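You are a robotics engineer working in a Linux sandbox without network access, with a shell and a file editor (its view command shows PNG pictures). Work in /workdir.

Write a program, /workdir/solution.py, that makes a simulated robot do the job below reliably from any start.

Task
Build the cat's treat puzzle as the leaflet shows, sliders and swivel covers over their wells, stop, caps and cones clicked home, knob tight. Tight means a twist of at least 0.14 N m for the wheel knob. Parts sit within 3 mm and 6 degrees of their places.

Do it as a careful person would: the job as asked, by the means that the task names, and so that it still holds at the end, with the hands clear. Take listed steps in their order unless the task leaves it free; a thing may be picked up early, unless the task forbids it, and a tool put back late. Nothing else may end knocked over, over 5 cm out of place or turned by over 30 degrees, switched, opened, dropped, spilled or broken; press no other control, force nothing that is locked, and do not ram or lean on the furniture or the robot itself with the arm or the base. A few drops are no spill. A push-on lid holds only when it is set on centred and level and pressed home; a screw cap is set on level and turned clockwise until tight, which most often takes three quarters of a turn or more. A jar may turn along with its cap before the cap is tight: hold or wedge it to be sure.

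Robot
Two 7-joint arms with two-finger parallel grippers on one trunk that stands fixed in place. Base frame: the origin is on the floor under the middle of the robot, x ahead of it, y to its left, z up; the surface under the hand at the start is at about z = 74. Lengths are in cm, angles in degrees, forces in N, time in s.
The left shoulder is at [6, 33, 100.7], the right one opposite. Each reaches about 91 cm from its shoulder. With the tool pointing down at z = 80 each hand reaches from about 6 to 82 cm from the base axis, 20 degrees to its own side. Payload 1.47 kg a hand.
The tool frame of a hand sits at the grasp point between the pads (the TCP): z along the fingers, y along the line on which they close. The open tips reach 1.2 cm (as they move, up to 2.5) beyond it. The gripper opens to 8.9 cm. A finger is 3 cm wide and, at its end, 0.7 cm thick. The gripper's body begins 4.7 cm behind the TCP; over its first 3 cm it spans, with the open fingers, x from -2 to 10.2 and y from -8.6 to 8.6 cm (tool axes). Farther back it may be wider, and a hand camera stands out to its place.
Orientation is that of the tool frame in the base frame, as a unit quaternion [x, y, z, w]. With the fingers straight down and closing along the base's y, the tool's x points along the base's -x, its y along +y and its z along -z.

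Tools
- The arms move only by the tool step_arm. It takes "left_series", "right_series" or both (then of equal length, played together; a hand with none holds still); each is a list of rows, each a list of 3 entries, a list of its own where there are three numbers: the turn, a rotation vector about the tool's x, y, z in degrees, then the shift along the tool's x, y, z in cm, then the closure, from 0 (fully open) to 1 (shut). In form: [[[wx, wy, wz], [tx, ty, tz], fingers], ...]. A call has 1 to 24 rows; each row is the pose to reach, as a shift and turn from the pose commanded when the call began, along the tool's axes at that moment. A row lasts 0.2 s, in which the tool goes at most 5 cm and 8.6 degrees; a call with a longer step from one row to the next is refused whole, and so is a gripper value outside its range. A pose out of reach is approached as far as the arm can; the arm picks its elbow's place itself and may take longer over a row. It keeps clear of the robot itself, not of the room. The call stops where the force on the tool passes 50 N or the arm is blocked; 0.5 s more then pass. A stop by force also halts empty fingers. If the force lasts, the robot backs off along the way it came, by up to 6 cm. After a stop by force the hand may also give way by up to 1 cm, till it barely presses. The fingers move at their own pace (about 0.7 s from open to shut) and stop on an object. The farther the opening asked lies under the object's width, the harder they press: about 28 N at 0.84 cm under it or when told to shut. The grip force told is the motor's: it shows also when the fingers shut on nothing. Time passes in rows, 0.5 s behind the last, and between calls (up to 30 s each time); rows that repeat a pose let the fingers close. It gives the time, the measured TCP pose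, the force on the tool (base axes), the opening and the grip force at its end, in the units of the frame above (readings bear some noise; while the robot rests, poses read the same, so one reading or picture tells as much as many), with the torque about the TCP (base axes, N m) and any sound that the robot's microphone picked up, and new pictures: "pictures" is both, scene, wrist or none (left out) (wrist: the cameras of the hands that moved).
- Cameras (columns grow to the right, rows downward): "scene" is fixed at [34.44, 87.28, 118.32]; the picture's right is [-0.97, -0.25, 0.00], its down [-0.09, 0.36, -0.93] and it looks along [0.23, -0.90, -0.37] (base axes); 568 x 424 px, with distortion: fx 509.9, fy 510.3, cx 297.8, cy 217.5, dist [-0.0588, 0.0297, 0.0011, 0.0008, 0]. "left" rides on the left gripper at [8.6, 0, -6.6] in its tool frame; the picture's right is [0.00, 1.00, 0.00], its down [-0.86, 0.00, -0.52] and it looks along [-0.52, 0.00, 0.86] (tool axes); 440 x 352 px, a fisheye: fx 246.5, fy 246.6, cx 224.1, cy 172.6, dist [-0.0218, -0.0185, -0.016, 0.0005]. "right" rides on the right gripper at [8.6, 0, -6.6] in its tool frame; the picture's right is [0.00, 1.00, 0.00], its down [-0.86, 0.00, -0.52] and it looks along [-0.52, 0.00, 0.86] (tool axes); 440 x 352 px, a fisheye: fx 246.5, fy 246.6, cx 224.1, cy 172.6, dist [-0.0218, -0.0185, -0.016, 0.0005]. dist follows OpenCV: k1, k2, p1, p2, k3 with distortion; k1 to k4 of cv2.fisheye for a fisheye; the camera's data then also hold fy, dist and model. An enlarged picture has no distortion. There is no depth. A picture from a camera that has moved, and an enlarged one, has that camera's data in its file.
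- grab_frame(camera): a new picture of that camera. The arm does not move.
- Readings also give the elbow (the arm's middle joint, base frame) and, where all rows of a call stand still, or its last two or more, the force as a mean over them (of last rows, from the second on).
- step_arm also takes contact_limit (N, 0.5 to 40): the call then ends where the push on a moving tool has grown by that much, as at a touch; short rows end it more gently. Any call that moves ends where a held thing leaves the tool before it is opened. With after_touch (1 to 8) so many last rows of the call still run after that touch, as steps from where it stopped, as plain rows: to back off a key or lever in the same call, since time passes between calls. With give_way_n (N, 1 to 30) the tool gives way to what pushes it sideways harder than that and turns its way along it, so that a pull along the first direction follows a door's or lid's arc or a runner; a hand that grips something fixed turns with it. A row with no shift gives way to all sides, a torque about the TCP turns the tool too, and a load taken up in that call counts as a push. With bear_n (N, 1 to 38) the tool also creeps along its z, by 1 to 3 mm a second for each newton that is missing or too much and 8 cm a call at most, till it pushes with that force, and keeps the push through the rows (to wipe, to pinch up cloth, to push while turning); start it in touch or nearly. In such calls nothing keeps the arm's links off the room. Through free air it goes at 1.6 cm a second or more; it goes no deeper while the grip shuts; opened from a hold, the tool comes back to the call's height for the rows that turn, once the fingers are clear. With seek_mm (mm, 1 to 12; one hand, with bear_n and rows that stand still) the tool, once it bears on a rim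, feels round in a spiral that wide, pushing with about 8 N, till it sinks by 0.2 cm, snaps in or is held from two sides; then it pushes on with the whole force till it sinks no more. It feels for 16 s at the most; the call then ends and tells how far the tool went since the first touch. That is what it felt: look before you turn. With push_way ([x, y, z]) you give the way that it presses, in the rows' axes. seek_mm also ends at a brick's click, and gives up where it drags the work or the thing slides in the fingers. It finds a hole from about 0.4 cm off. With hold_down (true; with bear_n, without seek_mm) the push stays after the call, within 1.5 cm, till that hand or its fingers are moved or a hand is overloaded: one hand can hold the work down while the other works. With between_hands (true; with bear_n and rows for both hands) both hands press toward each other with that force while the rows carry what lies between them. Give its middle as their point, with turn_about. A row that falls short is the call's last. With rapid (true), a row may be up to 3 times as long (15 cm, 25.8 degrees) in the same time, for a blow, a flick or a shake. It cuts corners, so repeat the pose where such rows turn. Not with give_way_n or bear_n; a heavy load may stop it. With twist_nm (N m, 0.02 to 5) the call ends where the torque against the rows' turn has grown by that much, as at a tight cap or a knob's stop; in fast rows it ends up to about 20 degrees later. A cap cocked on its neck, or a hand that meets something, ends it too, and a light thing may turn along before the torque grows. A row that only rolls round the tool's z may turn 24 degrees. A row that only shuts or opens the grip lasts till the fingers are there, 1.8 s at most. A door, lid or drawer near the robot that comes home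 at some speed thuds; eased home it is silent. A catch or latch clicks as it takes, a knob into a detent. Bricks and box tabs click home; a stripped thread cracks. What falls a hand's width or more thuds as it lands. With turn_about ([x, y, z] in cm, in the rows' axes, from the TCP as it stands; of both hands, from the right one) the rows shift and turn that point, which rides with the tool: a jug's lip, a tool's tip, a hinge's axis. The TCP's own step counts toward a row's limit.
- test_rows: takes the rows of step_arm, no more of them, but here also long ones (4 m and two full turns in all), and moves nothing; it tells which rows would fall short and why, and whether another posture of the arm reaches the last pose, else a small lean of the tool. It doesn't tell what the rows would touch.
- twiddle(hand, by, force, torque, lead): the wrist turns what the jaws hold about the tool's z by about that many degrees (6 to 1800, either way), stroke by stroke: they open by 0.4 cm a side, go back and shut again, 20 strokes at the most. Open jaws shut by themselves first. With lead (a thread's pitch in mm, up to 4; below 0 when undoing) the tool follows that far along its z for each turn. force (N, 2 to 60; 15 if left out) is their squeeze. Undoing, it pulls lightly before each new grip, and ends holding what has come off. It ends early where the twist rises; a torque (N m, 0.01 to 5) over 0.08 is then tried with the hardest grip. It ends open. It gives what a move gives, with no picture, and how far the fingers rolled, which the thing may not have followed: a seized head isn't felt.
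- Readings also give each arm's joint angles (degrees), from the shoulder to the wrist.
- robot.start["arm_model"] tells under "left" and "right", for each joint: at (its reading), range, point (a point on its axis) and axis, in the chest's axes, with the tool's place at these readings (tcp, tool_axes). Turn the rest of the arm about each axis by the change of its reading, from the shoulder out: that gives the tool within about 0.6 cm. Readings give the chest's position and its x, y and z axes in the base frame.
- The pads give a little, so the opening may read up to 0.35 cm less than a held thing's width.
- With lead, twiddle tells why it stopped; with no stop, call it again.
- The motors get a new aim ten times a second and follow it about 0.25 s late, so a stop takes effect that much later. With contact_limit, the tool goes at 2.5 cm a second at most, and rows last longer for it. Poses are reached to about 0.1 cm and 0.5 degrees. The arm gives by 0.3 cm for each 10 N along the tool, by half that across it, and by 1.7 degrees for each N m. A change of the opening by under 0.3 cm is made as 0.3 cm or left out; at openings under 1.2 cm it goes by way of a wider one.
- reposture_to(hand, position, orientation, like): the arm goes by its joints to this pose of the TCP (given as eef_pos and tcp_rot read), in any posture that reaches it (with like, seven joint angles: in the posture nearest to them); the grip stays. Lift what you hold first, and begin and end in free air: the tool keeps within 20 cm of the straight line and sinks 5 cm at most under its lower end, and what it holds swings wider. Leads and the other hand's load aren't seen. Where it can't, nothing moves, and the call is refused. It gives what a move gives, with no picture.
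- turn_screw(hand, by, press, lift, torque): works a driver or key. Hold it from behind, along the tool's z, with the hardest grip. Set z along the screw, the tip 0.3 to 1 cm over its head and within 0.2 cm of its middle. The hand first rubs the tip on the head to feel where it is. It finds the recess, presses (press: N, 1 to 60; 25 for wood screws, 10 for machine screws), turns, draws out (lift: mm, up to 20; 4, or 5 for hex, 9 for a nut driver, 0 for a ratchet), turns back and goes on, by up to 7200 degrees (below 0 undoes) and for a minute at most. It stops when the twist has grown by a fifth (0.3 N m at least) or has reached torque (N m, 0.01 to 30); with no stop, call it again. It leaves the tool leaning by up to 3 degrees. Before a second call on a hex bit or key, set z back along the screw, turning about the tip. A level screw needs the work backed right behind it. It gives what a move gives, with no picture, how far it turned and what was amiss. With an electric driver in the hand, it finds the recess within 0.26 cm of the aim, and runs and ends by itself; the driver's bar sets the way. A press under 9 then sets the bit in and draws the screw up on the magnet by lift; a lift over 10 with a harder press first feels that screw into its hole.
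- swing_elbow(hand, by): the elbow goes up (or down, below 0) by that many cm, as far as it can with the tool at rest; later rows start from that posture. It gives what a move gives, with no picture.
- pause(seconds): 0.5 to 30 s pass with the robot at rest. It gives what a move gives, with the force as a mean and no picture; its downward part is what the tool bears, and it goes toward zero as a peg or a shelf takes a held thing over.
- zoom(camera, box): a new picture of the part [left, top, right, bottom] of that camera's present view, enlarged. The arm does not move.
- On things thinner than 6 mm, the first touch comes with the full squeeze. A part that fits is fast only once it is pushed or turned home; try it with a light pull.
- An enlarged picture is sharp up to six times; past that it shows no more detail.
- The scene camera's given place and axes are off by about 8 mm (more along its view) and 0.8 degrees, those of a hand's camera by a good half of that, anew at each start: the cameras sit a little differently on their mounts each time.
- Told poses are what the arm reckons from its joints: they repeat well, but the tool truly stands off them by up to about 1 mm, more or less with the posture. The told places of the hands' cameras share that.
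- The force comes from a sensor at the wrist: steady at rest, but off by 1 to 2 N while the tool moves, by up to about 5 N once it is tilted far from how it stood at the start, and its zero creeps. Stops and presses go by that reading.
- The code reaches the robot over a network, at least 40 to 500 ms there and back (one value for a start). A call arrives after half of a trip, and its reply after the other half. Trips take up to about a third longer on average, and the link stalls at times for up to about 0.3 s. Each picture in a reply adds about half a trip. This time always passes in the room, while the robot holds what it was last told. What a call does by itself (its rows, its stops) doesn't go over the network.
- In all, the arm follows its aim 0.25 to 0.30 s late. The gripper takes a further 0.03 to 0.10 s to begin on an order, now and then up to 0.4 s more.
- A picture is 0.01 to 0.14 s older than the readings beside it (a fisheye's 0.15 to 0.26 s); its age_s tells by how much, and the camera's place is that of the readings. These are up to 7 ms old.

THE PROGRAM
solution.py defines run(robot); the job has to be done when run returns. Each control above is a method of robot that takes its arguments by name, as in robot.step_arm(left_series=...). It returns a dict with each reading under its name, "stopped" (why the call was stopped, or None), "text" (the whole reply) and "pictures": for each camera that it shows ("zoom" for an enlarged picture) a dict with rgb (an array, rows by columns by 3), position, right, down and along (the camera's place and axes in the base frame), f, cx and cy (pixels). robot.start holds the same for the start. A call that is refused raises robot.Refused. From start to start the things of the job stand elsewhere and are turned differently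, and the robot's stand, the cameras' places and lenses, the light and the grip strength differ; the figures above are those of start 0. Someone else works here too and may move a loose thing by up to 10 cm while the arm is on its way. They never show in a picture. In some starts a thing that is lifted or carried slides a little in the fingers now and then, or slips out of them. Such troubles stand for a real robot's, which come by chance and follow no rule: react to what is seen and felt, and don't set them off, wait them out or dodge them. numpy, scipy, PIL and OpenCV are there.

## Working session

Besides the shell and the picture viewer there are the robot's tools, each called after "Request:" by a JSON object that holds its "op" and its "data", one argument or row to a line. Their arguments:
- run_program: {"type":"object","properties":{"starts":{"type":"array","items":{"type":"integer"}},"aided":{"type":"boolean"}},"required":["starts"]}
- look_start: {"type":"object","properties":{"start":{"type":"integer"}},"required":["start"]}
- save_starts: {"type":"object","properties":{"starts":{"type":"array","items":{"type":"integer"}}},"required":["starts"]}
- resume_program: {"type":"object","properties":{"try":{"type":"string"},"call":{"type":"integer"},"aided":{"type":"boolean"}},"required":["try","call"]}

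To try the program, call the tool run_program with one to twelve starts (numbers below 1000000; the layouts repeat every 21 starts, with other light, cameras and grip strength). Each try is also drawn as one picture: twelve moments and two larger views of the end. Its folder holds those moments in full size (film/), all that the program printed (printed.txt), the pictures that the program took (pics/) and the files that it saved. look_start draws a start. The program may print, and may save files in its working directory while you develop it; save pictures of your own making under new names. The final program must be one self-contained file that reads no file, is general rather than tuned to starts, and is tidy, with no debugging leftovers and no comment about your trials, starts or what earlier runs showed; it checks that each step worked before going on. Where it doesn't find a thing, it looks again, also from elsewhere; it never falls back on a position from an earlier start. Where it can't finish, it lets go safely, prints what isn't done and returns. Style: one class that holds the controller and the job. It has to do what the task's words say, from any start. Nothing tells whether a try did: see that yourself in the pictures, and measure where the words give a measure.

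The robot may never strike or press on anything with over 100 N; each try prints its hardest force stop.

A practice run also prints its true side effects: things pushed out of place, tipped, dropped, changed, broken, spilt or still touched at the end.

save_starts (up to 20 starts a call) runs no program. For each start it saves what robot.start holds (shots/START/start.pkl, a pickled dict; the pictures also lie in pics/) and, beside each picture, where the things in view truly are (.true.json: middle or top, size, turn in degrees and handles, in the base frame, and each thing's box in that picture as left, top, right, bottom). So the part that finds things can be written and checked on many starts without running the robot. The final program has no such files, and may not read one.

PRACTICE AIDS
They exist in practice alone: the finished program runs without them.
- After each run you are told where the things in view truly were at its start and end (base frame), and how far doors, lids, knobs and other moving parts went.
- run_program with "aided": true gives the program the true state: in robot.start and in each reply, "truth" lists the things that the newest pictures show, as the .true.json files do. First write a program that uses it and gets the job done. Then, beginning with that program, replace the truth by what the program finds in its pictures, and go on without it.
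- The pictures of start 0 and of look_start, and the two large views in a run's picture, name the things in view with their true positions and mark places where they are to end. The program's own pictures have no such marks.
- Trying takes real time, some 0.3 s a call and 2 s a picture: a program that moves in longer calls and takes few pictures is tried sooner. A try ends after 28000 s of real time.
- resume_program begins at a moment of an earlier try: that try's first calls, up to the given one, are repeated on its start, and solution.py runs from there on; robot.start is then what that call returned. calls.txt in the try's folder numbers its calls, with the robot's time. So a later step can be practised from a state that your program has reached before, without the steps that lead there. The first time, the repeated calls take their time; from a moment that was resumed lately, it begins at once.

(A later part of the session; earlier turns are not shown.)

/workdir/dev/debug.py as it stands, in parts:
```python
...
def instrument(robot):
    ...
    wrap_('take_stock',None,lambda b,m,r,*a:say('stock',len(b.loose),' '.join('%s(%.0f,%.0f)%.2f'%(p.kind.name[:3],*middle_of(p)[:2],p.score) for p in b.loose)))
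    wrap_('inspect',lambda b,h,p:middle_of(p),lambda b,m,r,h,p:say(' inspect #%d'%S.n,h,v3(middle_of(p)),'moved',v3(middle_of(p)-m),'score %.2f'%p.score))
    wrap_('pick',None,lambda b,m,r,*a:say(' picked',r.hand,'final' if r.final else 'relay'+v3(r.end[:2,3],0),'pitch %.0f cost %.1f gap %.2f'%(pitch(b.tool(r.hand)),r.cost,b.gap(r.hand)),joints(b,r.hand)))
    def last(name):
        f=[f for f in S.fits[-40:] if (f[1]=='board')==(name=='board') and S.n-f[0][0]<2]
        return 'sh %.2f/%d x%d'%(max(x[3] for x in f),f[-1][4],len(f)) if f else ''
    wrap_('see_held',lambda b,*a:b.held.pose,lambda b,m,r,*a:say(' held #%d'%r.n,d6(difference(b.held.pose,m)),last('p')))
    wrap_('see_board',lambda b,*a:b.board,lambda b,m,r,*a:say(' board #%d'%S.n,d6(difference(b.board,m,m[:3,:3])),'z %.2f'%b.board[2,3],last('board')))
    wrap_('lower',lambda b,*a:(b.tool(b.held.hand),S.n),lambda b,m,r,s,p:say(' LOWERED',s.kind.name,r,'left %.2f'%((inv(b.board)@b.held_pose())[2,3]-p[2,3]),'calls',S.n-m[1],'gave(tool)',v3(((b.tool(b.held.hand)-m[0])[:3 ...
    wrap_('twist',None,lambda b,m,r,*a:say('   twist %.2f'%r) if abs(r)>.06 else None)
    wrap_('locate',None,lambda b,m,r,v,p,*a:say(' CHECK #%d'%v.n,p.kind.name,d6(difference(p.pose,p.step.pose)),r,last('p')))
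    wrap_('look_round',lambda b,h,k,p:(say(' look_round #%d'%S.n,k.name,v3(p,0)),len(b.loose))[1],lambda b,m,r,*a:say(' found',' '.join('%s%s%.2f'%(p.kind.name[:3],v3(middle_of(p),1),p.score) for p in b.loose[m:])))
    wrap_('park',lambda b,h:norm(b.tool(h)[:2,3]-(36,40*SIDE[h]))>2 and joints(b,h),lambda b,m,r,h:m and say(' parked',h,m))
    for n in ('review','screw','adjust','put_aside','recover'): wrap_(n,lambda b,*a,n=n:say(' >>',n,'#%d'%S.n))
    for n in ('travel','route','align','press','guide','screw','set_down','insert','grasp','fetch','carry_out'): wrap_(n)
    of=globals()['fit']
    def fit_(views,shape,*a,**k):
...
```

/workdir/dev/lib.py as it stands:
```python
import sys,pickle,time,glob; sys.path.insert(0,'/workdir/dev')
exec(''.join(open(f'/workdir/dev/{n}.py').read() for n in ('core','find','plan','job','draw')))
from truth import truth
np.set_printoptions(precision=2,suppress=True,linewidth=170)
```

```bash
cd /workdir; grep -h LOWERED runs/011_start*/log.txt | sed 's/ LOWERED //; s/calls/c/; s/gave(tool)/T/; s/board/B/' | awk '{$NF="";print}' | cut -c1-78 | sort -s -k1,1 | grep -v slider | head -150
```

```text
cap True left 0.02 c 5 T [0.02 0.05] B [-0.05 0.02] pitch 20 [-57 23 89 150 -6
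cap True left 0.10 c 5 T [-0.16 0.02] B [-0.12 0.10] pitch -1 [57 4 -17 144 2 
cap True left 0.08 c 5 T [-0.05 0.02] B [-0.05 0.02] pitch -1 [52 10 -16 137 5
cap True left 0.04 c 1 T [-0.01 0.03] B [0.02 -0.02] pitch 20 [24 59 -22 64 30
cap True left 0.00 c 6 T [-0.12 0.05] B [0.02 -0.13] pitch 20 [27 61 -21 60 27
cap True left 0.02 c 6 T [-0.14 0.08] B [0.04 -0.16] pitch 20 [29 64 -20 54 23
cap False left 0.77 c 6 T [-0.20 0.04] B [-0.20 0.06] pitch -0 [29 15 -0 128 0
cap True left 0.03 c 5 T [-0.13 0.12] B [-0.18 -0.03] pitch -1 [29 16 -0 127 0
cap True left 0.06 c 6 T [-0.14 0.04] B [-0.15 -0.00] pitch -1 [27 23 -1 117 1
cap False left 1.16 c 6 T [-0.04 -0.02] B [-0.03 0.03] pitch -1 [10 30 17 104 
cap False left 1.20 c 6 T [0.13 -0.00] B [0.12 -0.03] pitch -1 [10 31 17 104 -
cap False left 1.18 c 6 T [0.14 0.03] B [0.13 -0.07] pitch -1 [10 31 17 103 -1
cap False left 1.14 c 6 T [0.06 -0.01] B [0.06 -0.00] pitch -2 [10 31 17 103 -
cap False left 1.19 c 6 T [0.05 0.03] B [0.04 -0.05] pitch -1 [10 31 17 102 -1
cap False left 1.21 c 6 T [0.06 -0.02] B [0.06 0.01] pitch -2 [10 31 17 103 -1
cap False left 1.19 c 6 T [0.01 0.04] B [0.00 -0.04] pitch -1 [11 30 15 104 -1
cap False left 1.18 c 6 T [-0.00 -0.01] B [-0.00 0.01] pitch -1 [12 30 15 104 
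cap False left 1.22 c 6 T [0.11 0.04] B [0.10 -0.07] pitch -1 [11 30 15 104 -1
cap False left 1.20 c 6 T [0.04 0.02] B [0.03 -0.03] pitch -2 [11 30 15 104 -1
cap False left 1.19 c 6 T [0.04 -0.01] B [0.04 0.00] pitch -2 [11 31 15 102 -1
cap False left 1.18 c 6 T [0.14 0.03] B [0.13 -0.07] pitch -2 [12 31 15 103 -1
cap False left 1.18 c 6 T [-0.01 0.00] B [-0.01 -0.00] pitch -1 [12 30 14 104 
cap False left 1.17 c 6 T [0.19 -0.05] B [0.19 -0.00] pitch -1 [13 30 14 103 -
cap False left 1.19 c 6 T [0.02 -0.02] B [0.02 0.01] pitch -1 [12 30 14 104 -9
cap False left 1.20 c 6 T [0.07 0.05] B [0.06 -0.07] pitch -2 [13 30 14 103 -9
cap False left 1.22 c 6 T [0.08 0.01] B [0.07 -0.03] pitch -2 [12 30 14 103 -9
cap False left 1.19 c 6 T [0.05 0.02] B [0.04 -0.04] pitch -1 [13 30 14 104 -9
cap False left 1.18 c 6 T [0.08 0.04] B [0.06 -0.05] pitch -1 [13 30 13 104 -9
cap False left 1.19 c 6 T [0.08 0.02] B [0.07 -0.04] pitch -1 [13 30 13 104 -8
cap False left 1.21 c 6 T [0.02 0.02] B [0.01 -0.02] pitch -1 [13 30 13 104 -8
cap False left 1.20 c 6 T [0.12 0.02] B [0.11 -0.05] pitch -2 [14 30 13 103 -9
cap False left 1.20 c 6 T [0.07 0.02] B [0.06 -0.04] pitch -1 [13 30 13 103 -8
cap False left 1.21 c 6 T [-0.04 -0.02] B [-0.03 0.03] pitch -1 [13 30 13 104 
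cap False left 1.18 c 6 T [0.02 -0.07] B [0.03 0.06] pitch -1 [14 30 12 104 -8
cap False left 1.17 c 6 T [-0.00 0.08] B [-0.02 -0.07] pitch -1 [14 30 12 104 
cap False left 1.22 c 6 T [0.07 -0.02] B [0.07 0.01] pitch -1 [14 30 12 104 -8
cap False left 1.22 c 6 T [0.05 0.07] B [0.03 -0.08] pitch -2 [14 30 12 103 -8
cap False left 1.17 c 6 T [0.02 0.02] B [0.01 -0.02] pitch -2 [14 30 12 103 -7
cap False left 1.22 c 6 T [0.05 0.09] B [0.02 -0.10] pitch -2 [14 30 12 103 -7
cap False left 1.20 c 6 T [0.06 0.01] B [0.05 -0.03] pitch -1 [14 30 12 104 -7
cap False left 1.16 c 6 T [0.04 -0.03] B [0.05 0.01] pitch -1 [14 30 12 104 -7
cap False left 1.15 c 6 T [0.10 0.01] B [0.09 -0.04] pitch -2 [14 30 12 103 -7
cap False left 1.19 c 6 T [0.01 -0.00] B [0.01 0.00] pitch -1 [14 30 12 104 -7
cap False left 1.19 c 6 T [0.08 0.01] B [0.07 -0.03] pitch -1 [14 30 12 104 -7
cap False left 1.17 c 6 T [0.00 0.01] B [0.00 -0.01] pitch -1 [14 30 12 104 -7
cap True left 0.08 c 4 T [-0.03 -0.02] B [-0.01 0.03] pitch -1 [4 9 43 140 -10
cap True left 0.10 c 5 T [-0.13 -0.03] B [-0.08 0.11] pitch -1 [5 15 38 133 -1
cap True left 0.10 c 5 T [-0.09 0.02] B [-0.08 0.05] pitch -1 [6 20 33 126 -16
cap True left 0.09 c 3 T [-0.00 0.05] B [0.04 -0.03] pitch 30 [-6 56 19 73 -3 
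cap True left 0.13 c 1 T [0.03 0.03] B [0.02 0.03] pitch 30 [25 57 -15 70 -5 2
cap True left 0.06 c 4 T [0.01 0.07] B [0.07 -0.02] pitch 30 [4 59 17 68 -6 27
cap True left 0.11 c 1 T [0.00 0.01] B [0.01 0.00] pitch 30 [32 61 -20 66 25 2
cap True left 0.09 c 1 T [0.01 0.09] B [0.09 -0.01] pitch 30 [35 66 -21 57 24 
cap True left 0.07 c 7 T [-0.07 0.11] B [0.06 -0.12] pitch 30 [28 71 -6 43 13 
cone True left 0.13 c 1 T [0.02 0.04] B [0.04 -0.01] pitch -0 [21 22 19 121 -1
cone True left 0.17 c 7 T [-0.06 0.07] B [-0.02 -0.09] pitch 0 [20 26 17 114 -
cone True left 0.21 c 1 T [0.04 0.00] B [0.04 0.01] pitch -0 [25 32 11 104 -8 
cone True left 0.19 c 3 T [0.04 0.00] B [0.03 0.02] pitch 0 [16 39 19 94 -16 5
cone True left 0.27 c 7 T [-0.15 0.02] B [-0.02 -0.15] pitch -1 [22 60 3 53 -3
cone True left 0.12 c 1 T [-0.01 0.01] B [0.01 0.00] pitch 10 [28 55 -1 66 4 5
cone True left 0.13 c 3 T [0.05 0.06] B [-0.01 0.08] pitch 10 [12 52 17 72 -10
cone True left 0.12 c 5 T [-0.03 0.03] B [0.04 0.01] pitch -1 [11 56 19 63 -18
cone True left 0.12 c 1 T [0.01 0.01] B [0.01 0.00] pitch -1 [14 44 23 85 -19 
cone True left 0.24 c 7 T [-0.09 0.07] B [-0.07 -0.09] pitch -1 [17 49 17 76 -
cone True left 0.36 c 7 T [-0.10 0.06] B [-0.08 -0.09] pitch 0 [21 56 11 61 -1
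cone True left 0.08 c 5 T [-0.03 0.05] B [0.01 -0.06] pitch 10 [21 56 6 64 -7 
cone True left 0.18 c 1 T [-0.01 0.01] B [-0.01 -0.01] pitch -0 [17 19 16 125 
cone True left 0.18 c 1 T [0.01 -0.01] B [0.01 0.01] pitch 0 [15 25 16 116 -11
cone True left 0.17 c 1 T [0.03 -0.10] B [0.01 0.11] pitch -0 [15 31 15 106 -1
cone True left 0.16 c 1 T [0.07 0.01] B [0.07 0.03] pitch -1 [14 38 16 94 -13 
cone True left 0.06 c 1 T [0.01 -0.00] B [-0.00 0.01] pitch -1 [14 60 13 54 -1
cone True left 0.13 c 3 T [-0.03 0.04] B [-0.01 -0.05] pitch 9 [13 54 14 67 -7
cone True left 0.15 c 1 T [0.02 0.08] B [0.04 0.07] pitch 9 [2 64 44 63 -43 58
cone True left 0.15 c 1 T [0.04 0.03] B [-0.02 0.05] pitch 10 [1 56 33 72 -27 
cone True left 0.10 c 1 T [0.02 0.03] B [0.02 0.03] pitch 9 [-0 56 35 72 -35 5
cover True left -0.01 c 3 T [-0.09 0.04] B [-0.06 -0.08] pitch 10 [32 4 21 145
cover True left 0.05 c 1 T [0.02 0.07] B [0.07 0.03] pitch -0 [-8 32 60 124 -4
cover True left -0.01 c 1 T [0.02 -0.00] B [-0.01 -0.02] pitch 1 [-1 18 40 131
cover True left 0.12 c 6 T [-0.13 0.09] B [0.01 -0.16] pitch 10 [-4 58 26 65 -
cover True left 0.04 c 1 T [0.05 -0.07] B [-0.08 0.03] pitch 10 [10 59 14 59 -
cover True left -0.04 c 1 T [-0.01 -0.00] B [-0.01 -0.00] pitch 31 [-14 72 52 
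cover True left -0.03 c 1 T [0.05 -0.03] B [0.06 -0.02] pitch 11 [19 15 13 133
cover True left -0.02 c 1 T [0.01 -0.01] B [0.00 0.01] pitch -0 [44 26 -14 113
cover True left -0.07 c 1 T [-0.02 0.06] B [-0.02 -0.06] pitch 0 [33 32 -5 102
cover True left -0.03 c 1 T [-0.06 -0.07] B [0.09 0.02] pitch 0 [-3 19 53 134 
cover True left 0.03 c 1 T [0.02 0.04] B [0.03 -0.03] pitch -0 [16 18 30 128 -
cover True left 0.00 c 1 T [-0.05 -0.04] B [0.06 0.03] pitch 1 [-4 31 49 119 -
cover True left -0.03 c 5 T [-0.02 -0.04] B [-0.03 -0.04] pitch 10 [31 64 -38 
cover True left 0.01 c 1 T [0.01 0.02] B [0.02 0.01] pitch 40 [55 61 -45 90 55
cover True left 0.08 c 6 T [-0.02 0.03] B [0.02 -0.03] pitch 20 [-142 -57 148 
cover True left 0.05 c 1 T [0.04 0.08] B [0.09 0.02] pitch 20 [38 59 -27 67 31
cover True left 0.03 c 1 T [0.03 -0.02] B [-0.00 0.03] pitch 20 [35 62 -21 59 
cover True left 0.06 c 1 T [0.07 -0.04] B [-0.02 0.08] pitch 20 [38 70 -25 44 
hat True left 0.02 c 1 T [0.06 -0.00] B [0.04 0.05] pitch -1 [16 7 32 141 -8 3
hat True left -0.02 c 1 T [0.03 -0.04] B [-0.01 0.05] pitch -0 [17 14 27 132 -
hat True left 0.02 c 3 T [0.02 0.06] B [0.03 0.05] pitch 30 [41 68 -6 50 13 34
hat True left -0.03 c 1 T [0.02 0.01] B [0.02 0.01] pitch 0 [10 55 16 64 -14 6
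hat True left -0.03 c 1 T [-0.06 0.03] B [-0.00 -0.07] pitch 11 [15 22 23 125 
hat True left -0.05 c 1 T [0.05 0.00] B [0.04 0.03] pitch 10 [18 28 17 113 -13
hat True left 0.05 c 1 T [0.04 -0.03] B [-0.05 0.01] pitch 50 [-19 26 38 129 3
hat True left 0.07 c 1 T [0.11 0.03] B [0.11 0.02] pitch -1 [2 13 35 134 -13 3
hat True left -0.01 c 1 T [-0.01 0.01] B [0.01 -0.01] pitch 11 [9 43 2 86 -3 4
hat True left -0.05 c 1 T [0.09 -0.00] B [0.04 0.08] pitch -0 [11 56 9 62 -8 6
hat True left -0.03 c 1 T [0.00 0.01] B [0.01 0.00] pitch 11 [31 51 -12 74 11 
hat True left -0.03 c 1 T [0.03 0.02] B [0.00 0.04] pitch 10 [26 57 1 62 -0 52
knob True left 0.56 c 8 T [-0.09 0.06] B [-0.05 -0.10] pitch -0 [25 35 19 95 -
knob True left 0.65 c 10 T [-0.08 0.00] B [0.04 -0.07] pitch 20 [14 56 14 64 -
knob True left 0.55 c 9 T [-0.17 0.05] B [-0.12 -0.13] pitch 9 [28 52 8 66 -10
knob True left 0.66 c 8 T [-0.06 0.10] B [-0.01 -0.12] pitch -1 [22 32 16 98 -
knob True left 0.55 c 9 T [-0.08 0.05] B [0.08 -0.04] pitch 30 [3 61 35 67 -48
knob True left 0.80 c 9 T [-0.00 0.04] B [0.04 0.01] pitch 28 [11 45 5 86 -9 2
stop True left 0.10 c 1 T [0.03 -0.02] B [0.03 0.02] pitch -1 [29 27 -0 110 -0
stop False left 2.37 c 14 T [-0.23 0.01] B [-0.23 -0.01] pitch -6 [24 60 22 50
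stop False left 2.41 c 14 T [-0.02 -0.15] B [-0.02 0.15] pitch -4 [22 58 22 55
stop False left 2.37 c 14 T [-0.02 -0.10] B [-0.03 0.10] pitch -4 [22 58 22 54
stop False left 2.35 c 8 T [0.05 -0.03] B [0.05 0.03] pitch -4 [22 57 21 57 -2
stop False left 2.34 c 15 T [0.03 0.06] B [0.03 -0.06] pitch -4 [22 57 21 56 -
stop False left 2.35 c 14 T [-0.03 0.01] B [-0.03 -0.01] pitch -4 [23 57 20 56
stop False left 2.29 c 15 T [-0.22 -0.33] B [-0.23 0.33] pitch -2 [22 57 20 57
stop False left 2.29 c 15 T [0.00 0.41] B [0.01 -0.41] pitch -3 [23 55 19 59 -
stop False left 2.25 c 15 T [0.10 -0.65] B [0.08 0.66] pitch -3 [24 59 18 53 -
stop False left 2.31 c 14 T [-0.01 0.11] B [-0.00 -0.11] pitch -3 [23 57 19 56
stop False left 2.26 c 15 T [0.06 -0.38] B [0.05 0.38] pitch -3 [23 57 18 56 -
stop False left 2.29 c 8 T [0.09 -0.13] B [0.09 0.14] pitch -3 [23 56 18 58 -1
stop False left 2.28 c 15 T [-0.19 0.16] B [-0.19 -0.16] pitch -1 [22 54 19 62
stop False left 2.28 c 15 T [-0.22 0.13] B [-0.22 -0.13] pitch -2 [22 55 18 60
stop False left 2.22 c 15 T [0.31 -0.46] B [0.30 0.47] pitch -2 [23 58 18 55 -
stop False left 2.31 c 8 T [-0.16 0.10] B [-0.15 -0.10] pitch -2 [23 55 18 60 
stop False left 2.22 c 15 T [0.21 -0.47] B [0.20 0.47] pitch -2 [24 57 17 55 -
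stop False left 2.27 c 11 T [-0.10 0.00] B [-0.10 -0.01] pitch -1 [22 55 18 59
stop False left 2.32 c 7 T [0.06 -0.09] B [0.06 0.09] pitch -3 [24 56 17 58 -1
stop False left 2.29 c 10 T [-0.07 0.03] B [-0.07 -0.03] pitch -3 [24 56 17 58
stop False left 2.29 c 15 T [-0.10 0.03] B [-0.10 -0.04] pitch -3 [24 56 17 58
stop False left 2.35 c 14 T [0.07 0.05] B [0.07 -0.05] pitch -2 [24 56 17 57 -
stop False left 2.26 c 15 T [0.05 -0.33] B [0.04 0.33] pitch -3 [24 58 16 54 -
stop False left 2.28 c 7 T [0.07 -0.14] B [0.07 0.14] pitch -2 [24 56 16 57 -1
stop False left 2.33 c 15 T [-0.52 -0.04] B [-0.52 0.03] pitch -3 [23 55 17 60
stop False left 2.33 c 15 T [-0.10 0.25] B [-0.10 -0.26] pitch -3 [24 55 16 60
stop False left 2.25 c 15 T [0.32 -0.49] B [0.31 0.50] pitch -3 [25 58 16 53 -
stop False left 2.31 c 14 T [-0.03 0.07] B [-0.03 -0.07] pitch -2 [24 55 16 59
stop False left 2.28 c 15 T [0.10 -0.35] B [0.09 0.36] pitch -2 [24 58 16 55 -
stop False left 2.32 c 7 T [-0.08 -0.05] B [-0.08 0.05] pitch -2 [24 56 16 58 
stop False left 2.29 c 15 T [-0.02 -0.29] B [-0.03 0.29] pitch -3 [24 56 16 57
stop False left 2.30 c 15 T [0.03 0.33] B [0.04 -0.33] pitch -3 [24 55 16 59 -
stop False left 2.29 c 15 T [0.26 -0.65] B [0.24 0.65] pitch -3 [25 59 16 53 -
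stop False left 2.30 c 7 T [0.06 -0.10] B [0.05 0.10] pitch -2 [24 55 16 59 -1
stop False left 2.31 c 15 T [-0.19 0.17] B [-0.19 -0.17] pitch -3 [24 55 16 59
stop False left 2.32 c 14 T [-0.03 -0.04] B [-0.03 0.04] pitch -2 [24 56 16 57
stop False left 2.19 c 15 T [-0.38 -0.00] B [-0.38 -0.00] pitch -2 [23 55 17 6
stop False left 2.20 c 14 T [-0.09 -0.02] B [-0.09 0.02] pitch -2 [23 55 16 60
```

```bash
cd /workdir; sed -n '/== cap #297/,/LOWERED/p' runs/011_start2/log.txt | cut -c1-200 | head -30; echo; sed -n '/== cone #475/,/#496/p' runs/011_start7/log.txt | cut -c1-220 | head -40
```

```text
== cap #297 t=415
 parked left [27 16 -0 115 0 50 6]
 inspect #302 right [31.90 34.01 74.73] moved [0.07 -0.43 -0.06] score 0.82
 #304 r step contact=6 [31.84 33.87 77.02] F [-0.1 0.2 -0.2] Tz -0.01 gap 3.41  
 picked right final pitch 10 cost 1.6 gap 2.01 [49 60 33 67 -35 52 12]
 #307 r step  [42.45 23.55 80.37] F [-0.2 0.5 -0.4] Tz -0.02 gap 0.00 stopped in row 7 (right hand): the held thing left the tool; the commanded pose is now the measured one 
!! travel #307 RuntimeError('the right arm was stopped in row 7 (right hand): the held thing left the tool; the commanded pose is now the measured one')
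 >> recover #307
 #308 r paus seconds=1 [42.44 23.56 80.35] F [-0.2 0.4 -0.1] Tz -0.01 gap 0.00  
 look_round #308 cap [43 24 77]
 found cap[39.5 30.9 74.8]0.73
 parked right [8 32 52 96 -14 49 -38]
 inspect #316 left [39.38 30.87 74.83] moved [-0.08 -0.06 0.06] score 0.83
 #318 l step contact=6 [39.45 30.87 76.84] F [0.1 -0.5 -0.4] Tz 0.00 gap 3.41  
 picked left final pitch 0 cost 1.1 gap 1.95 [-6 -3 10 157 1 26 2]
 held #322 [-0.13 0.06 0.04][0.0 0.3 0.0] sh 0.96/27 x1
 board #323 [-0.02 -0.02 -0.03][-0.0 -0.0 0.0] z 76.21 sh 0.64/799 x1
 held #325 [-0.01 0.00 0.02][-0.0 0.3 0.0] sh 0.98/28 x1
 board #326 [-0.02 0.01 0.03][-0.0 0.0 -0.0] z 76.24 sh 0.65/701 x1
 #328 l step contact=4 [57.33 9.34 81.03] F [0.2 -0.4 0.2] Tz 0.00 gap 1.95 TOUCH 
 #331 l step  [57.40 9.31 81.03] F [-2.3 0.7 8.9] Tz 0.00 gap 1.95  
 #332 l step  [57.43 9.29 81.03] F [-1.3 0.9 11.5] Tz 0.00 gap 1.95  
 LOWERED cap False left 1.16 calls 6 gave(tool) [-0.04 -0.02] board [-0.03 0.03] pitch -1 [10 30 17 104 -11 48 13]

== cone #475 t=719
 parked right [-2 49 36 74 -31 58 8]
 #479 l step  [43.63 -28.13 85.30] F [0.1 0.3 0.2] Tz -0.01 gap 4.96  left hand out of reach, approached as far as the arm can: row 1 (row 1: the arm is stretched; short by 2.0 cm and 5.0 degrees)
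 parked left [53 72 25 24 -24 86 -120]
 #484 l step  [43.37 -28.30 85.32] F [-0.8 0.2 -0.1] Tz 0.00 gap 4.96  left hand out of reach, approached as far as the arm can: row 1 (row 1: the arm is stretched; short by 1.8 cm and 4.0 degrees)
!! travel #484 RuntimeError('the left arm does not get there')
 >> recover #484
 #485 l step  [43.21 -28.38 85.06] F [-0.2 0.3 0.1] Tz 0.00 gap 4.96  left hand out of reach, approached as far as the arm can: row 1 (row 1: the arm is stretched; short by 2.4 cm and 5.0 degrees)
 parked left [55 75 25 18 -24 88 -122]
 #490 l step  [43.69 -28.23 85.50] F [0.0 0.3 0.3] Tz -0.01 gap 4.96  left hand out of reach, approached as far as the arm can: row 1 (row 1: the arm is stretched; short by 2.1 cm and 5.0 degrees)
!! travel #490 RuntimeError('the left arm does not get there')
 >> recover #490
 #491 l step  [43.69 -28.25 85.39] F [-0.1 0.0 0.3] Tz 0.00 gap 4.96  left hand out of reach, approached as far as the arm can: row 1 (row 1: the arm is stretched; short by 2.4 cm and 6.0 degrees)
 parked left [53 72 25 25 -23 85 -120]
 #496 l step  [43.88 -28.28 85.68] F [0.0 0.1 0.4] Tz 0.00 gap 4.96  left hand out of reach, approached as far as the arm can: row 1 (row 1: the arm is stretched; short by 2.1 cm and 5.0 degrees)
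```

```bash
cd /workdir; for s in 0 2 3 7 10; do echo "-- $s"; sed -n '/== knob/,/>> review/p' runs/011_start$s/log.txt | grep -vE "twist_n=0.08 .*gap [0-9.]+ *$" | grep -A40 ">> screw" | cut -c1-150 | tail -12; done; echo -- 6; sed -n '/>> screw/,/END/p' runs/011_start6/log.txt | cut -c1-170 | head -60
```

```text
-- 0
 #840 r step twist_n=0.08 [51.31 5.73 81.76] F [-0.3 0.9 0.2] Tz -0.02 gap 3.00 stopped in row 3 (right hand): the torque grew by the amount asked; th
 #852 r step twist_n=0.08 [51.54 5.51 81.57] F [0.5 0.1 0.0] Tz 0.00 gap 3.00 stopped in row 22 (right hand): the torque grew by the amount asked; the
 #864 r step twist_n=0.08 [51.59 5.49 81.50] F [1.4 0.5 -0.1] Tz 0.02 gap 3.00 stopped in row 22 (right hand): the torque grew by the amount asked; th
   twist 0.07
   twist 0.14
   twist 0.12
   twist 0.17
   twist 0.17
   twist 0.24
 board #876 [-0.19 -0.05 -0.03][0.0 -0.0 -0.1] z 76.23 sh 0.69/873 x1
 CHECK #875 knob [-0.05 0.01 -0.02][0.1 -0.0 -75.3] True sh 0.94/48 x4
 >> review #876
-- 2
 #1387 r step twist_n=0.08 [66.87 5.22 81.78] F [-0.9 -0.6 -0.2] Tz -0.03 gap 2.94 stopped in row 3 (right hand): the torque grew by the amount asked;
 #1395 r step twist_n=0.08 [66.84 5.31 81.73] F [-0.5 -0.4 -0.2] Tz 0.03 gap 2.94 stopped in row 3 (right hand): the torque grew by the amount asked; 
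 #1403 r step twist_n=0.08 [66.89 5.26 81.70] F [-2.0 -1.3 1.0] Tz -0.02 gap 2.94 stopped in row 4 (right hand): the torque grew by the amount asked; 
 #1411 r step twist_n=0.08 [66.96 5.27 81.67] F [-0.5 -0.4 -0.4] Tz -0.10 gap 2.91 stopped in row 12 (right hand): the torque grew by the amount asked
   twist -0.10
   twist 0.19
   twist 0.21
   twist 0.20
   twist 0.25
 board #1420 [-0.24 -0.24 0.01][0.0 0.0 -0.3] z 76.19 sh 0.71/1196 x5
 CHECK #1419 knob [0.06 -0.02 -0.03][0.0 0.1 93.3] True sh 0.88/48 x4
 >> review #1420
-- 3
 #852 r step twist_n=0.08 [53.80 0.35 82.16] F [0.0 -3.5 -0.2] Tz 0.04 gap 2.96  stops so far: 2
 #853 r step  [53.80 0.35 82.16] F [-0.4 0.9 -0.6] Tz 0.02 gap 4.05  stops so far: 2
 #854 r step  [53.53 0.92 82.22] F [-0.6 1.0 -1.1] Tz 0.01 gap 4.05  stops so far: 2
 #855 r step  [53.51 0.91 82.21] F [-2.2 0.4 -0.9] Tz 0.02 gap 2.99  stops so far: 2
 #856 r step twist_n=0.08 [53.54 0.92 82.21] F [-2.1 0.4 -0.6] Tz 0.00 gap 2.99 stopped in row 4 (right hand): the torque grew by the amount asked; th
 #857 r step  [53.56 0.92 82.21] F [-0.1 1.6 -0.8] Tz 0.03 gap 2.99  stops so far: 2
 #858 r step  [53.58 0.92 82.21] F [0.1 1.6 -0.6] Tz 0.02 gap 2.99  stops so far: 2
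 #859 r step  [53.59 0.91 82.19] F [0.2 1.3 -0.5] Tz 0.04 gap 2.99  stops so far: 2
 #860 r step  [53.61 0.91 82.18] F [0.0 1.3 -0.6] Tz 0.04 gap 2.99  stops so far: 2
 #861 r step  [53.61 0.91 82.18] F [-0.5 1.4 -0.7] Tz 0.01 gap 4.01  stops so far: 2
 #862 r step  [53.60 0.73 82.15] F [-0.4 1.2 -1.2] Tz 0.01 gap 4.01  stops so far: 2
 #863 r step  [53.57 0.71 82.17] F [-2.2 0.4 -0.4] Tz 0.00 gap 2.96  stops so far: 2
-- 7
 #846 r step twist_n=0.08 [77.72 -14.25 82.07] F [-1.7 -0.9 1.5] Tz 0.02 gap 2.95 stopped in row 3 (right hand): the torque grew by the amount asked; 
 #858 r step twist_n=0.08 [77.78 -13.95 81.92] F [-1.9 0.1 0.8] Tz -0.01 gap 3.00 stopped in row 3 (right hand): the torque grew by the amount asked; 
 #866 r step twist_n=0.08 [77.47 -14.13 82.08] F [-0.2 0.9 1.8] Tz -0.21 gap 2.95 stopped in row 9 (right hand): the torque grew by the amount asked; 
   twist -0.21
   twist 0.17
   twist 0.20
   twist 0.18
   twist 0.20
   twist 0.59
 board #876 [0.12 -0.04 -0.01][-0.0 0.0 -0.6] z 76.30 sh 0.69/811 x1
 CHECK #875 knob [0.08 0.02 -0.02][-0.0 0.0 -170.3] True sh 0.97/32 x1
 >> review #876
-- 10
   twist 0.14
 #2044 r step  [76.28 -2.80 82.67] F [2.1 -0.1 1.4] Tz 0.13 gap 2.99  stops so far: 29, the hardest at 56 N
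   twist 0.14
 #2045 r step  [76.28 -2.80 82.67] F [2.0 -0.2 1.4] Tz 0.12 gap 4.00  stops so far: 29, the hardest at 56 N
 #2046 r step  [76.47 -2.94 82.57] F [1.6 0.6 1.7] Tz 0.10 gap 4.00  stops so far: 29, the hardest at 56 N
   twist 0.11
 #2047 r step  [76.45 -2.94 82.57] F [0.6 0.9 2.2] Tz 0.13 gap 2.95  stops so far: 29, the hardest at 56 N
 #2048 r step twist_n=0.08 [76.21 -2.41 82.53] F [0.8 -3.0 1.5] Tz 0.10 gap 2.95  stops so far: 29, the hardest at 56 N
   twist 0.11
 #2049 r step  [76.19 -2.32 82.64] F [1.5 -0.9 1.5] Tz 0.10 gap 4.00  stops so far: 29, the hardest at 56 N
 #2050 r step  [76.43 -2.92 82.63] F [1.6 1.5 1.5] Tz 0.09 gap 4.00  stops so far: 29, the hardest at 56 N
   twist 0.09
-- 6
 >> screw #2397
 #2398 r step twist_n=0.08 [77.10 0.70 82.69] F [0.3 2.5 5.8] Tz 0.03 gap 2.97  stops so far: 47, the hardest at 61 N
 #2399 r step  [77.09 0.70 82.68] F [-2.1 1.1 0.7] Tz 0.01 gap 4.05  stops so far: 47, the hardest at 61 N
 #2400 r step  [77.17 -0.07 82.13] F [-1.9 1.0 0.9] Tz -0.11 gap 4.05  stops so far: 47, the hardest at 61 N
   twist -0.12
 #2401 r step  [77.34 -0.29 82.16] F [1.2 0.2 0.8] Tz -0.11 gap 2.97  stops so far: 47, the hardest at 61 N
 #2402 r step twist_n=0.08 [76.95 0.79 82.14] F [-3.6 0.4 -5.5] Tz 0.01 gap 2.97  stops so far: 47, the hardest at 61 N
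 #2403 r step  [77.02 0.90 82.27] F [-2.7 2.1 -8.0] Tz 0.02 gap 2.97  stops so far: 47, the hardest at 61 N
 #2404 r step  [77.12 0.42 82.27] F [-0.5 -1.8 -6.8] Tz 0.03 gap 2.97  stops so far: 47, the hardest at 61 N
 #2405 r step  [77.12 0.43 82.26] F [-0.5 -1.9 -6.7] Tz 0.02 gap 2.97  right hand out of reach, approached as far as the arm can: row 1 (row 1: the arm is stretched; shor
 #2406 r step  [77.08 0.42 82.28] F [-0.7 -1.4 -7.0] Tz 0.03 gap 2.92  stops so far: 47, the hardest at 61 N
 #2407 r step  [76.97 0.38 82.28] F [-0.7 -1.5 -7.0] Tz 0.01 gap 2.92  stops so far: 47, the hardest at 61 N
 #2408 r step  [76.89 0.37 82.29] F [-0.2 -2.5 -6.8] Tz 0.02 gap 2.92  stops so far: 47, the hardest at 61 N
 #2409 r step  [76.79 0.33 82.29] F [-0.1 -2.4 -6.8] Tz 0.00 gap 2.92  stops so far: 47, the hardest at 61 N
 #2410 r step  [76.59 0.26 82.30] F [-0.4 -1.6 -7.1] Tz 0.02 gap 2.92  stops so far: 47, the hardest at 61 N
 #2411 r step  [76.37 0.18 82.27] F [-0.5 -1.8 -7.4] Tz 0.04 gap 2.92  stops so far: 47, the hardest at 61 N
   twist 0.06
 #2412 r step  [76.20 0.14 82.21] F [-0.9 -1.4 -7.5] Tz 0.02 gap 2.92  stops so far: 47, the hardest at 61 N
 #2413 r step  [76.04 0.05 82.20] F [-1.0 -2.1 -7.1] Tz 0.04 gap 2.92  stops so far: 47, the hardest at 61 N
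   twist 0.07
 #2414 r step  [75.87 0.02 82.13] F [-0.4 -1.9 -7.2] Tz 0.02 gap 2.92  stops so far: 47, the hardest at 61 N
 #2415 r step  [75.79 0.00 82.18] F [-0.5 -1.8 -7.4] Tz 0.04 gap 2.92  stops so far: 47, the hardest at 61 N
   twist 0.07
 #2416 r step  [75.67 -0.02 82.12] F [-0.4 -2.2 -7.8] Tz 0.03 gap 2.92  stops so far: 47, the hardest at 61 N
   twist 0.07
 #2417 r step  [75.48 -0.08 82.12] F [-1.0 -1.7 -7.3] Tz 0.04 gap 2.92  stops so far: 47, the hardest at 61 N
   twist 0.07
 #2418 r step  [75.31 -0.12 82.12] F [-0.2 -2.0 -5.9] Tz 0.02 gap 2.92  stops so far: 47, the hardest at 61 N
 #2419 r step  [75.31 -0.11 82.15] F [-2.1 1.3 0.5] Tz 0.05 gap 3.97  stops so far: 47, the hardest at 61 N
 #2420 r step  [77.10 0.55 83.00] F [-3.3 4.2 1.7] Tz -0.13 gap 4.00  stops so far: 47, the hardest at 61 N
   twist -0.15
 #2421 r step  [77.24 0.66 83.30] F [-0.6 5.6 3.1] Tz -0.10 gap 0.00  stops so far: 47, the hardest at 61 N
!! screw #2421 RuntimeError('the knob has slipped from the fingers')
 >> recover #2421
 #2422 r paus seconds=1 [77.24 0.66 83.30] F [-0.6 5.6 3.2] Tz -0.10 gap 0.00  stops so far: 47, the hardest at 61 N
 #2423 r step  [77.25 0.66 83.32] F [-1.2 0.6 0.5] Tz -0.07 gap 3.81  stops so far: 47, the hardest at 61 N
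 #2424 r step  [77.31 0.35 86.96] F [-1.1 0.7 0.8] Tz -0.06 gap 3.81  stops so far: 47, the hardest at 61 N
 #2425 r step  [76.19 -2.59 88.89] F [-1.3 0.4 0.8] Tz -0.07 gap 6.99  stops so far: 47, the hardest at 61 N
 board #2427 [1.13 -0.96 0.00][0.0 0.0 -5.0] z 76.24 sh 0.62/1085 x5
 CHECK #2426 knob [0.09 0.05 -0.00][-0.1 0.0 106.3] True sh 0.84/38 x4
 >> review #2427
 #2428 r step  [36.17 -40.10 108.05] F [-1.8 1.1 0.8] Tz 0.02 gap 6.99  stops so far: 47, the hardest at 61 N
 #2429 r repo  [36.02 -40.02 108.01] F [-1.9 1.0 0.8] Tz 0.02 gap 6.99  stops so far: 47, the hardest at 61 N
 parked right [-4 61 43 58 -14 51 -51]
 #2430 l step  [66.70 17.22 90.67] F [-1.8 -0.9 -0.9] Tz 0.06 gap 8.88  stops so far: 47, the hardest at 61 N
 #2432 l step  [64.72 3.62 90.64] F [-1.8 -1.0 -0.7] Tz 0.07 gap 8.88  stops so far: 47, the hardest at 61 N
 board #2433 [-0.03 0.07 0.02][0.0 -0.0 0.0] z 76.25 
 CHECK #2431 red slider [-0.05 0.03 -0.00][0.1 0.0 179.5] True 
 CHECK #2431 yellow slider [13.76 -0.05 0.00][0.1 -0.0 0.1] False 
 CHECK #2431 cover [-0.09 -0.05 -0.00][0.0 -0.1 -1.0] True 
 CHECK #2431 cover [-0.08 -0.02 0.00][0.0 0.0 -0.3] True 
 CHECK #2431 cover [-0.03 -0.03 -0.00][0.0 0.0 -0.8] True 
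 CHECK #2431 cap [0.06 -0.03 -0.00][0.0 -0.0 135.1] True 
 CHECK #2431 cap [0.03 0.05 -0.00][-0.0 -0.0 149.8] True 
 CHECK #2431 cap [0.02 0.04 -0.00][0.0 -0.0 120.0] True 
 CHECK #2431 hat [-0.01 0.03 -0.02][0.0 0.0 136.3] True 
 CHECK #2431 hat [-0.02 0.09 -0.01][-0.0 0.0 89.4] True 
 CHECK #2433 cone [0.02 0.04 -0.00][0.0 -0.1 112.4] True sh 0.71/52 x4
 CHECK #2433 cone [0.02 0.05 -0.00][0.0 0.0 28.6] True sh 0.72/39 x5
 CHECK #2433 cone [0.01 0.06 -0.00][-0.0 -0.0 98.5] True sh 0.72/38 x9
```

```bash
cd /workdir; f(){ sed -n "$2" runs/011_start$1/log.txt | sed 's/stops so far.*//' | cut -c1-150; }; f 0 '/== green slider #116/,/locate #137/p' | tail -9; echo; f 3 '/== red slider #2/,/locate #63/p' | tail -12; echo; f 6 '/== yellow slider #111/,/locate #132/p' | tail -9; echo; f 10 '/== green slider #138/,/locate #215/p' | tail -12; echo; f 7 '/== yellow slider/,/== green/p' | tail -12
```

```text
 held #124 [-0.07 0.10 0.04][0.1 0.5 0.2] sh 0.97/83 x1
 board #125 [-0.02 0.00 0.00][0.0 -0.0 -0.1] z 76.24 sh 0.86/796 x1
 held #127 [0.05 0.02 -0.02][0.0 -0.0 -0.1] sh 0.99/83 x1
 board #128 [0.01 -0.01 -0.04][-0.0 -0.0 -0.0] z 76.21 sh 0.87/771 x1
 #130 l step contact=4 [55.77 -6.62 79.94] F [0.1 -0.2 0.3] Tz 0.00 gap 1.59 TOUCH 
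 LOWERED green slider True left 0.06 calls 1 gave(tool) [0.01 0.04] board [0.01 -0.04] pitch -0 [30 43 12 83 -9 54 51]
 #132 l step contact=12 [52.83 -6.95 80.38] F [7.9 -1.2 1.9] Tz -0.03 gap 1.59  
 board #137 [-1.94 0.38 0.05][0.0 0.0 -2.9] z 76.25 sh 0.70/1919 x5
!! locate #137 RuntimeError('the green slider is not to be seen on the board')

 inspect #44 left [71.31 -5.01 75.20] moved [-0.23 -0.16 -0.11] score 0.96
 #46 l step contact=6 [70.95 -4.93 77.96] F [-0.1 0.5 -0.5] Tz -0.02 gap 2.99  
 picked left final pitch 20 cost 4.0 gap 1.60 [17 59 24 66 -37 42 37]
 held #50 [0.04 0.13 -0.09][0.3 -0.6 0.2] sh 0.98/80 x1
 board #51 [-0.10 -0.05 0.02][0.0 -0.0 -0.1] z 76.26 sh 0.78/617 x1
 held #53 [-0.02 0.00 -0.02][0.1 -0.2 0.2] sh 0.94/78 x1
 board #54 [-0.02 -0.02 0.04][0.0 -0.0 -0.0] z 76.29 sh 0.87/573 x1
 #56 l step contact=4 [56.71 -12.08 80.18] F [-0.1 0.3 -0.2] Tz -0.01 gap 1.60 TOUCH 
 LOWERED red slider True left -0.01 calls 1 gave(tool) [0.02 0.00] board [0.02 -0.00] pitch 21 [32 44 17 86 -41 43 78]
 #58 l step contact=12 [53.13 -12.32 80.72] F [7.9 -0.9 2.4] Tz -0.10 gap 1.60  
 board #63 [-1.64 0.37 -0.03][-0.0 0.0 -2.4] z 76.26 sh 0.85/1382 x5
!! locate #63 RuntimeError('the red slider is not to be seen on the board')

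 held #119 [-0.01 0.08 -0.02][0.1 -0.2 0.1] sh 0.91/82 x1
 board #120 [0.05 -0.02 0.00][0.0 -0.0 -0.0] z 76.25 sh 0.76/824 x1
 held #122 [0.00 0.02 0.00][0.2 -0.2 0.0] sh 0.98/81 x1
 board #123 [-0.06 0.03 0.03][0.0 -0.0 -0.1] z 76.28 sh 0.80/724 x1
 #125 l step contact=4 [65.06 -2.16 79.94] F [-0.3 -0.5 0.3] Tz -0.01 gap 1.59 TOUCH 
 LOWERED yellow slider True left 0.03 calls 1 gave(tool) [0.05 0.05] board [0.05 -0.05] pitch 1 [14 60 31 60 -28 67 -48]
 #127 l step contact=12 [64.82 1.00 80.28] F [-2.2 -8.3 1.2] Tz -0.06 gap 1.59  
 board #132 [-2.12 0.17 -0.03][0.0 0.0 -3.4] z 76.25 sh 0.69/1864 x5
!! locate #132 RuntimeError('the yellow slider is not to be seen on the board')

 #197 l step  [63.96 -5.00 80.71] F [1.0 1.0 10.5] Tz -0.01 gap 1.55  
 LOWERED green slider False left 0.79 calls 7 gave(tool) [0.08 0.08] board [0.11 0.02] pitch -3 [26 62 15 50 -12 73 4]
 held #200 [-0.09 0.05 0.04][-0.6 -1.1 0.9] sh 0.87/85 x1
 board #201 [0.02 -0.03 0.03][-0.0 -0.1 0.3] z 76.22 sh 0.67/1287 x1
 held #203 [-0.05 -0.00 -0.01][-0.7 -2.0 -0.2] sh 0.89/88 x1
 board #204 [-0.05 0.05 0.03][-0.0 0.0 0.0] z 76.25 sh 0.63/1345 x1
 #206 l step contact=4 [64.18 -5.15 81.01] F [-0.1 -0.3 0.3] Tz 0.00 gap 1.55 TOUCH 
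 #208 l step contact=4 [64.07 -5.14 80.01] F [-0.5 -0.1 0.3] Tz 0.00 gap 1.55 TOUCH 
 LOWERED green slider True left -0.02 calls 3 gave(tool) [-0.01 0.08] board [0.06 -0.05] pitch 0 [26 58 14 57 -12 66 6]
 #210 l step contact=12 [63.81 -2.30 80.12] F [-2.6 -6.5 0.4] Tz -0.15 gap 1.55  
 board #215 [-1.76 0.16 0.02][-0.0 0.0 -3.0] z 76.26 sh 0.67/1668 x5
!! locate #215 RuntimeError('the green slider is not to be seen on the board')

 board #82 [0.01 -0.00 0.01][0.1 -0.1 0.0] z 76.28 sh 0.75/784 x1
 held #84 [0.01 -0.00 0.01][0.1 -0.1 -0.0] sh 0.98/83 x1
 board #85 [-0.03 0.02 -0.03][-0.0 0.0 -0.0] z 76.26 sh 0.75/754 x1
 #87 r step contact=4 [64.99 -14.49 79.97] F [-0.1 -0.1 0.5] Tz 0.00 gap 1.60 TOUCH 
 LOWERED yellow slider True left 0.05 calls 1 gave(tool) [-0.01 0.03] board [0.01 0.03] pitch 0 [-6 44 30 89 -25 54 -58]
 #89 r step contact=12 [65.03 -10.72 80.05] F [-0.4 0.0 -0.3] Tz -0.01 gap 1.60  
 #91 r step contact=12 [65.06 -6.87 79.96] F [0.0 0.2 0.3] Tz 0.00 gap 1.60  
 #93 r step contact=12 [65.11 -3.06 79.95] F [-0.2 -0.8 0.7] Tz -0.01 gap 1.60  
 #95 r step contact=12 [65.09 0.74 79.97] F [0.1 0.1 0.2] Tz 0.00 gap 1.60  
 board #100 [-0.04 -0.03 0.05][-0.0 0.0 -0.1] z 76.31 sh 0.75/2214 x1
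 CHECK #99 yellow slider [0.13 -0.02 -0.01][0.0 -0.0 180.0] True sh 0.86/61 x1
== green slider #100 t=179
```

```bash
cd /workdir; sed -n '/== green slider #98/,/== blue/p' runs/011_start2/log.txt | cut -c1-160 | head -12; grep stock runs/011_start2/log.txt | head -2; ls runs/011_start2 runs/011_start2/pics | head -20; cat dev/pp.py dev/t4.py
```

```text
== green slider #98 t=164
 inspect #100 left [81.27 34.79 75.24] moved [-0.12 -0.14 -0.02] score 0.98
 #102 l step contact=6 [80.89 34.75 78.01] F [-0.1 0.1 -0.1] Tz 0.02 gap 3.04  
!! grasp #103 RuntimeError('the fingers did not close on the green slider')
 >> recover #103
 look_round #106 green slider [81 35 75]
 found gre[90.8 33.4 75.2]0.85
!! inspect #110 RuntimeError('the green slider is not where it was')
 >> recover #110
!! route #110 RuntimeError('no hand can take the green slider where it lies')
 >> recover #110
!! route #110 RuntimeError('no hand can take the green slider where it lies')
stock 19 hat(79,-34)0.96 con(50,-19)0.96 hat(76,-22)0.95 con(67,-16)0.94 sto(48,-25)0.93 con(68,-35)0.91 blu(39,10)0.87 cov(75,49)0.86 con(37,-7)0.85 kno(56,-36)0.85 cov(68,30)0.84 yel(71,21)0.83 whe(64,-26)0.83 gre(81,35)0.83 cov(64,40)0.82 red(56,24)0.81 cap(47,24)0.73 cap(55,31)0.72 cap(32,34)0.64
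runs/011_start2:
calls.txt
dbg.pkl
film
film.png
log.txt
pics
printed.txt
solution.py

runs/011_start2/pics:
000_left.json
000_left.png
000_right.json
000_right.png
000_scene.json
000_scene.png
005_left.json
005_left.png
007_left.json
# pp.py cols zoom run:n ... : plain pictures (with o suffix: fit overlays)
exec(open('/workdir/dev/show.py').read().split("if __name__")[0])
DD={}; ims=[]; L=[]
for a in sys.argv[3:]:
    run,ns=a.split(':')
    if '_start' not in run: run=run.replace('_','_start')
    D=DD.setdefault(run,None) or load(run); DD[run]=D
    for n in ns.split(','):
        o=n.endswith('o'); n=int(n.rstrip('o'))
        n=min(k for k in D['byn'] if k>=n)
        v=getview(D,n); best={}; Z=float(sys.argv[2])
        for nn,name,pose,share,seen in D['fits']:
            if o and n in nn and (name not in best or share>best[name][1]): best[name]=(pose,share)
        bl=[(SHAPES[k],p) for k,(p,s) in best.items() if k!='board']+[(KINDS[k].shape,v.info['board']@p) for k,p in v.info['fitted']]
        im=overlay(v,[(SHAPES[k],p,(0,255,0)) for k,(p,s) in best.items() if k!='board'],Z)
        if 'board' in best:
            im2=overlay(v,[(BOARD,best['board'][0],(0,0,255))],Z,blockers=bl); base=overlay(v,[],Z); im=np.where((im2!=base).any(2,keepdims=True),im2,im)
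        ims.append(im); L.append(f'{run[-8:]} {n} '+' '.join('%s %.2f'%(k,s) for k,(p,s) in best.items()))
montage(ims,int(sys.argv[1]),labels=L)
exec(open('dev/lib.py').read())
from types import SimpleNamespace
def offline(path,s):
    D=pickle.load(open(path,'rb'))
    st=pickle.load(open(f'shots/{s%21}/start.pkl','rb'))
    b=PuzzleBuilder(SimpleNamespace(start=st))
    V=[make_view(p,t,g,np.eye(4)) for h,p,t,g in D['pics'][:16]]
    b.board=find_board(V[:8])
    for h,views in (('right',V[4:12]),('left',V[:4]+V[12:16])):
        b.mount[h],b.board,n=solve_mount(views,b.board,76.2)
    W=[]
    for h,vs in (('left',V[:4]),('right',V[4:8])):
        b.wood[h]=table_colour(vs)
        for v in vs: v.table=b.wood[h]; W.append(remounted(v,b.mount[h]))
    return b,W
if __name__=='__main__':
  ims=[]
  for s in (27,28,36):
    b,W=offline(f'runs/007_start{s}/survey.pkl',s)
    t=time.time(); b.take_stock(W); print(s,'%.1fs'%(time.time()-t),len(b.loose))
    print('  '.join('%s(%.0f,%.0f,%.0f)%.2f'%(p.kind.name[:3],*middle_of(p)[:2],azimuth(p.pose[:3,0 if is_upright(p.pose) else 2]),p.score) for p in b.loose))
    r=b.room(); im=cv2.applyColorMap(np.uint8(np.sqrt((r.heights-74).clip(0,30)/30)*255),cv2.COLORMAP_TURBO)[::-1,::-1]
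    ims.append(im)
    t=time.time(); out=[]
    for step in STEPS:
        ps=[p for p in b.loose if p.kind is step.kind]
        if not ps: out.append('NONE '+step.kind.name); continue
        p=ps[0]
        try:
            for k in range(4):
                pl=b.route(p,step); tl=p.pose@pl.hold
                out.append('%s:%s%s p%.0f c%.1f'%(step.kind.name[:3],pl.hand[0],'' if pl.final else '>(%.0f,%.0f)'%tuple(pl.end[:2,3]),np.degrees(np.arcsin(tl[2,0])),pl.cost))
                if pl.final: break
                p.pose=pl.end
        except RuntimeError as e: out.append('FAIL '+str(e))
        b.loose=[q for q in b.loose if q is not p]; b.fitted.append(Record(kind=step.kind,pose=step.pose))
    print(' | '.join(out),'%.1fs'%(time.time()-t))
  montage(ims,2)
```

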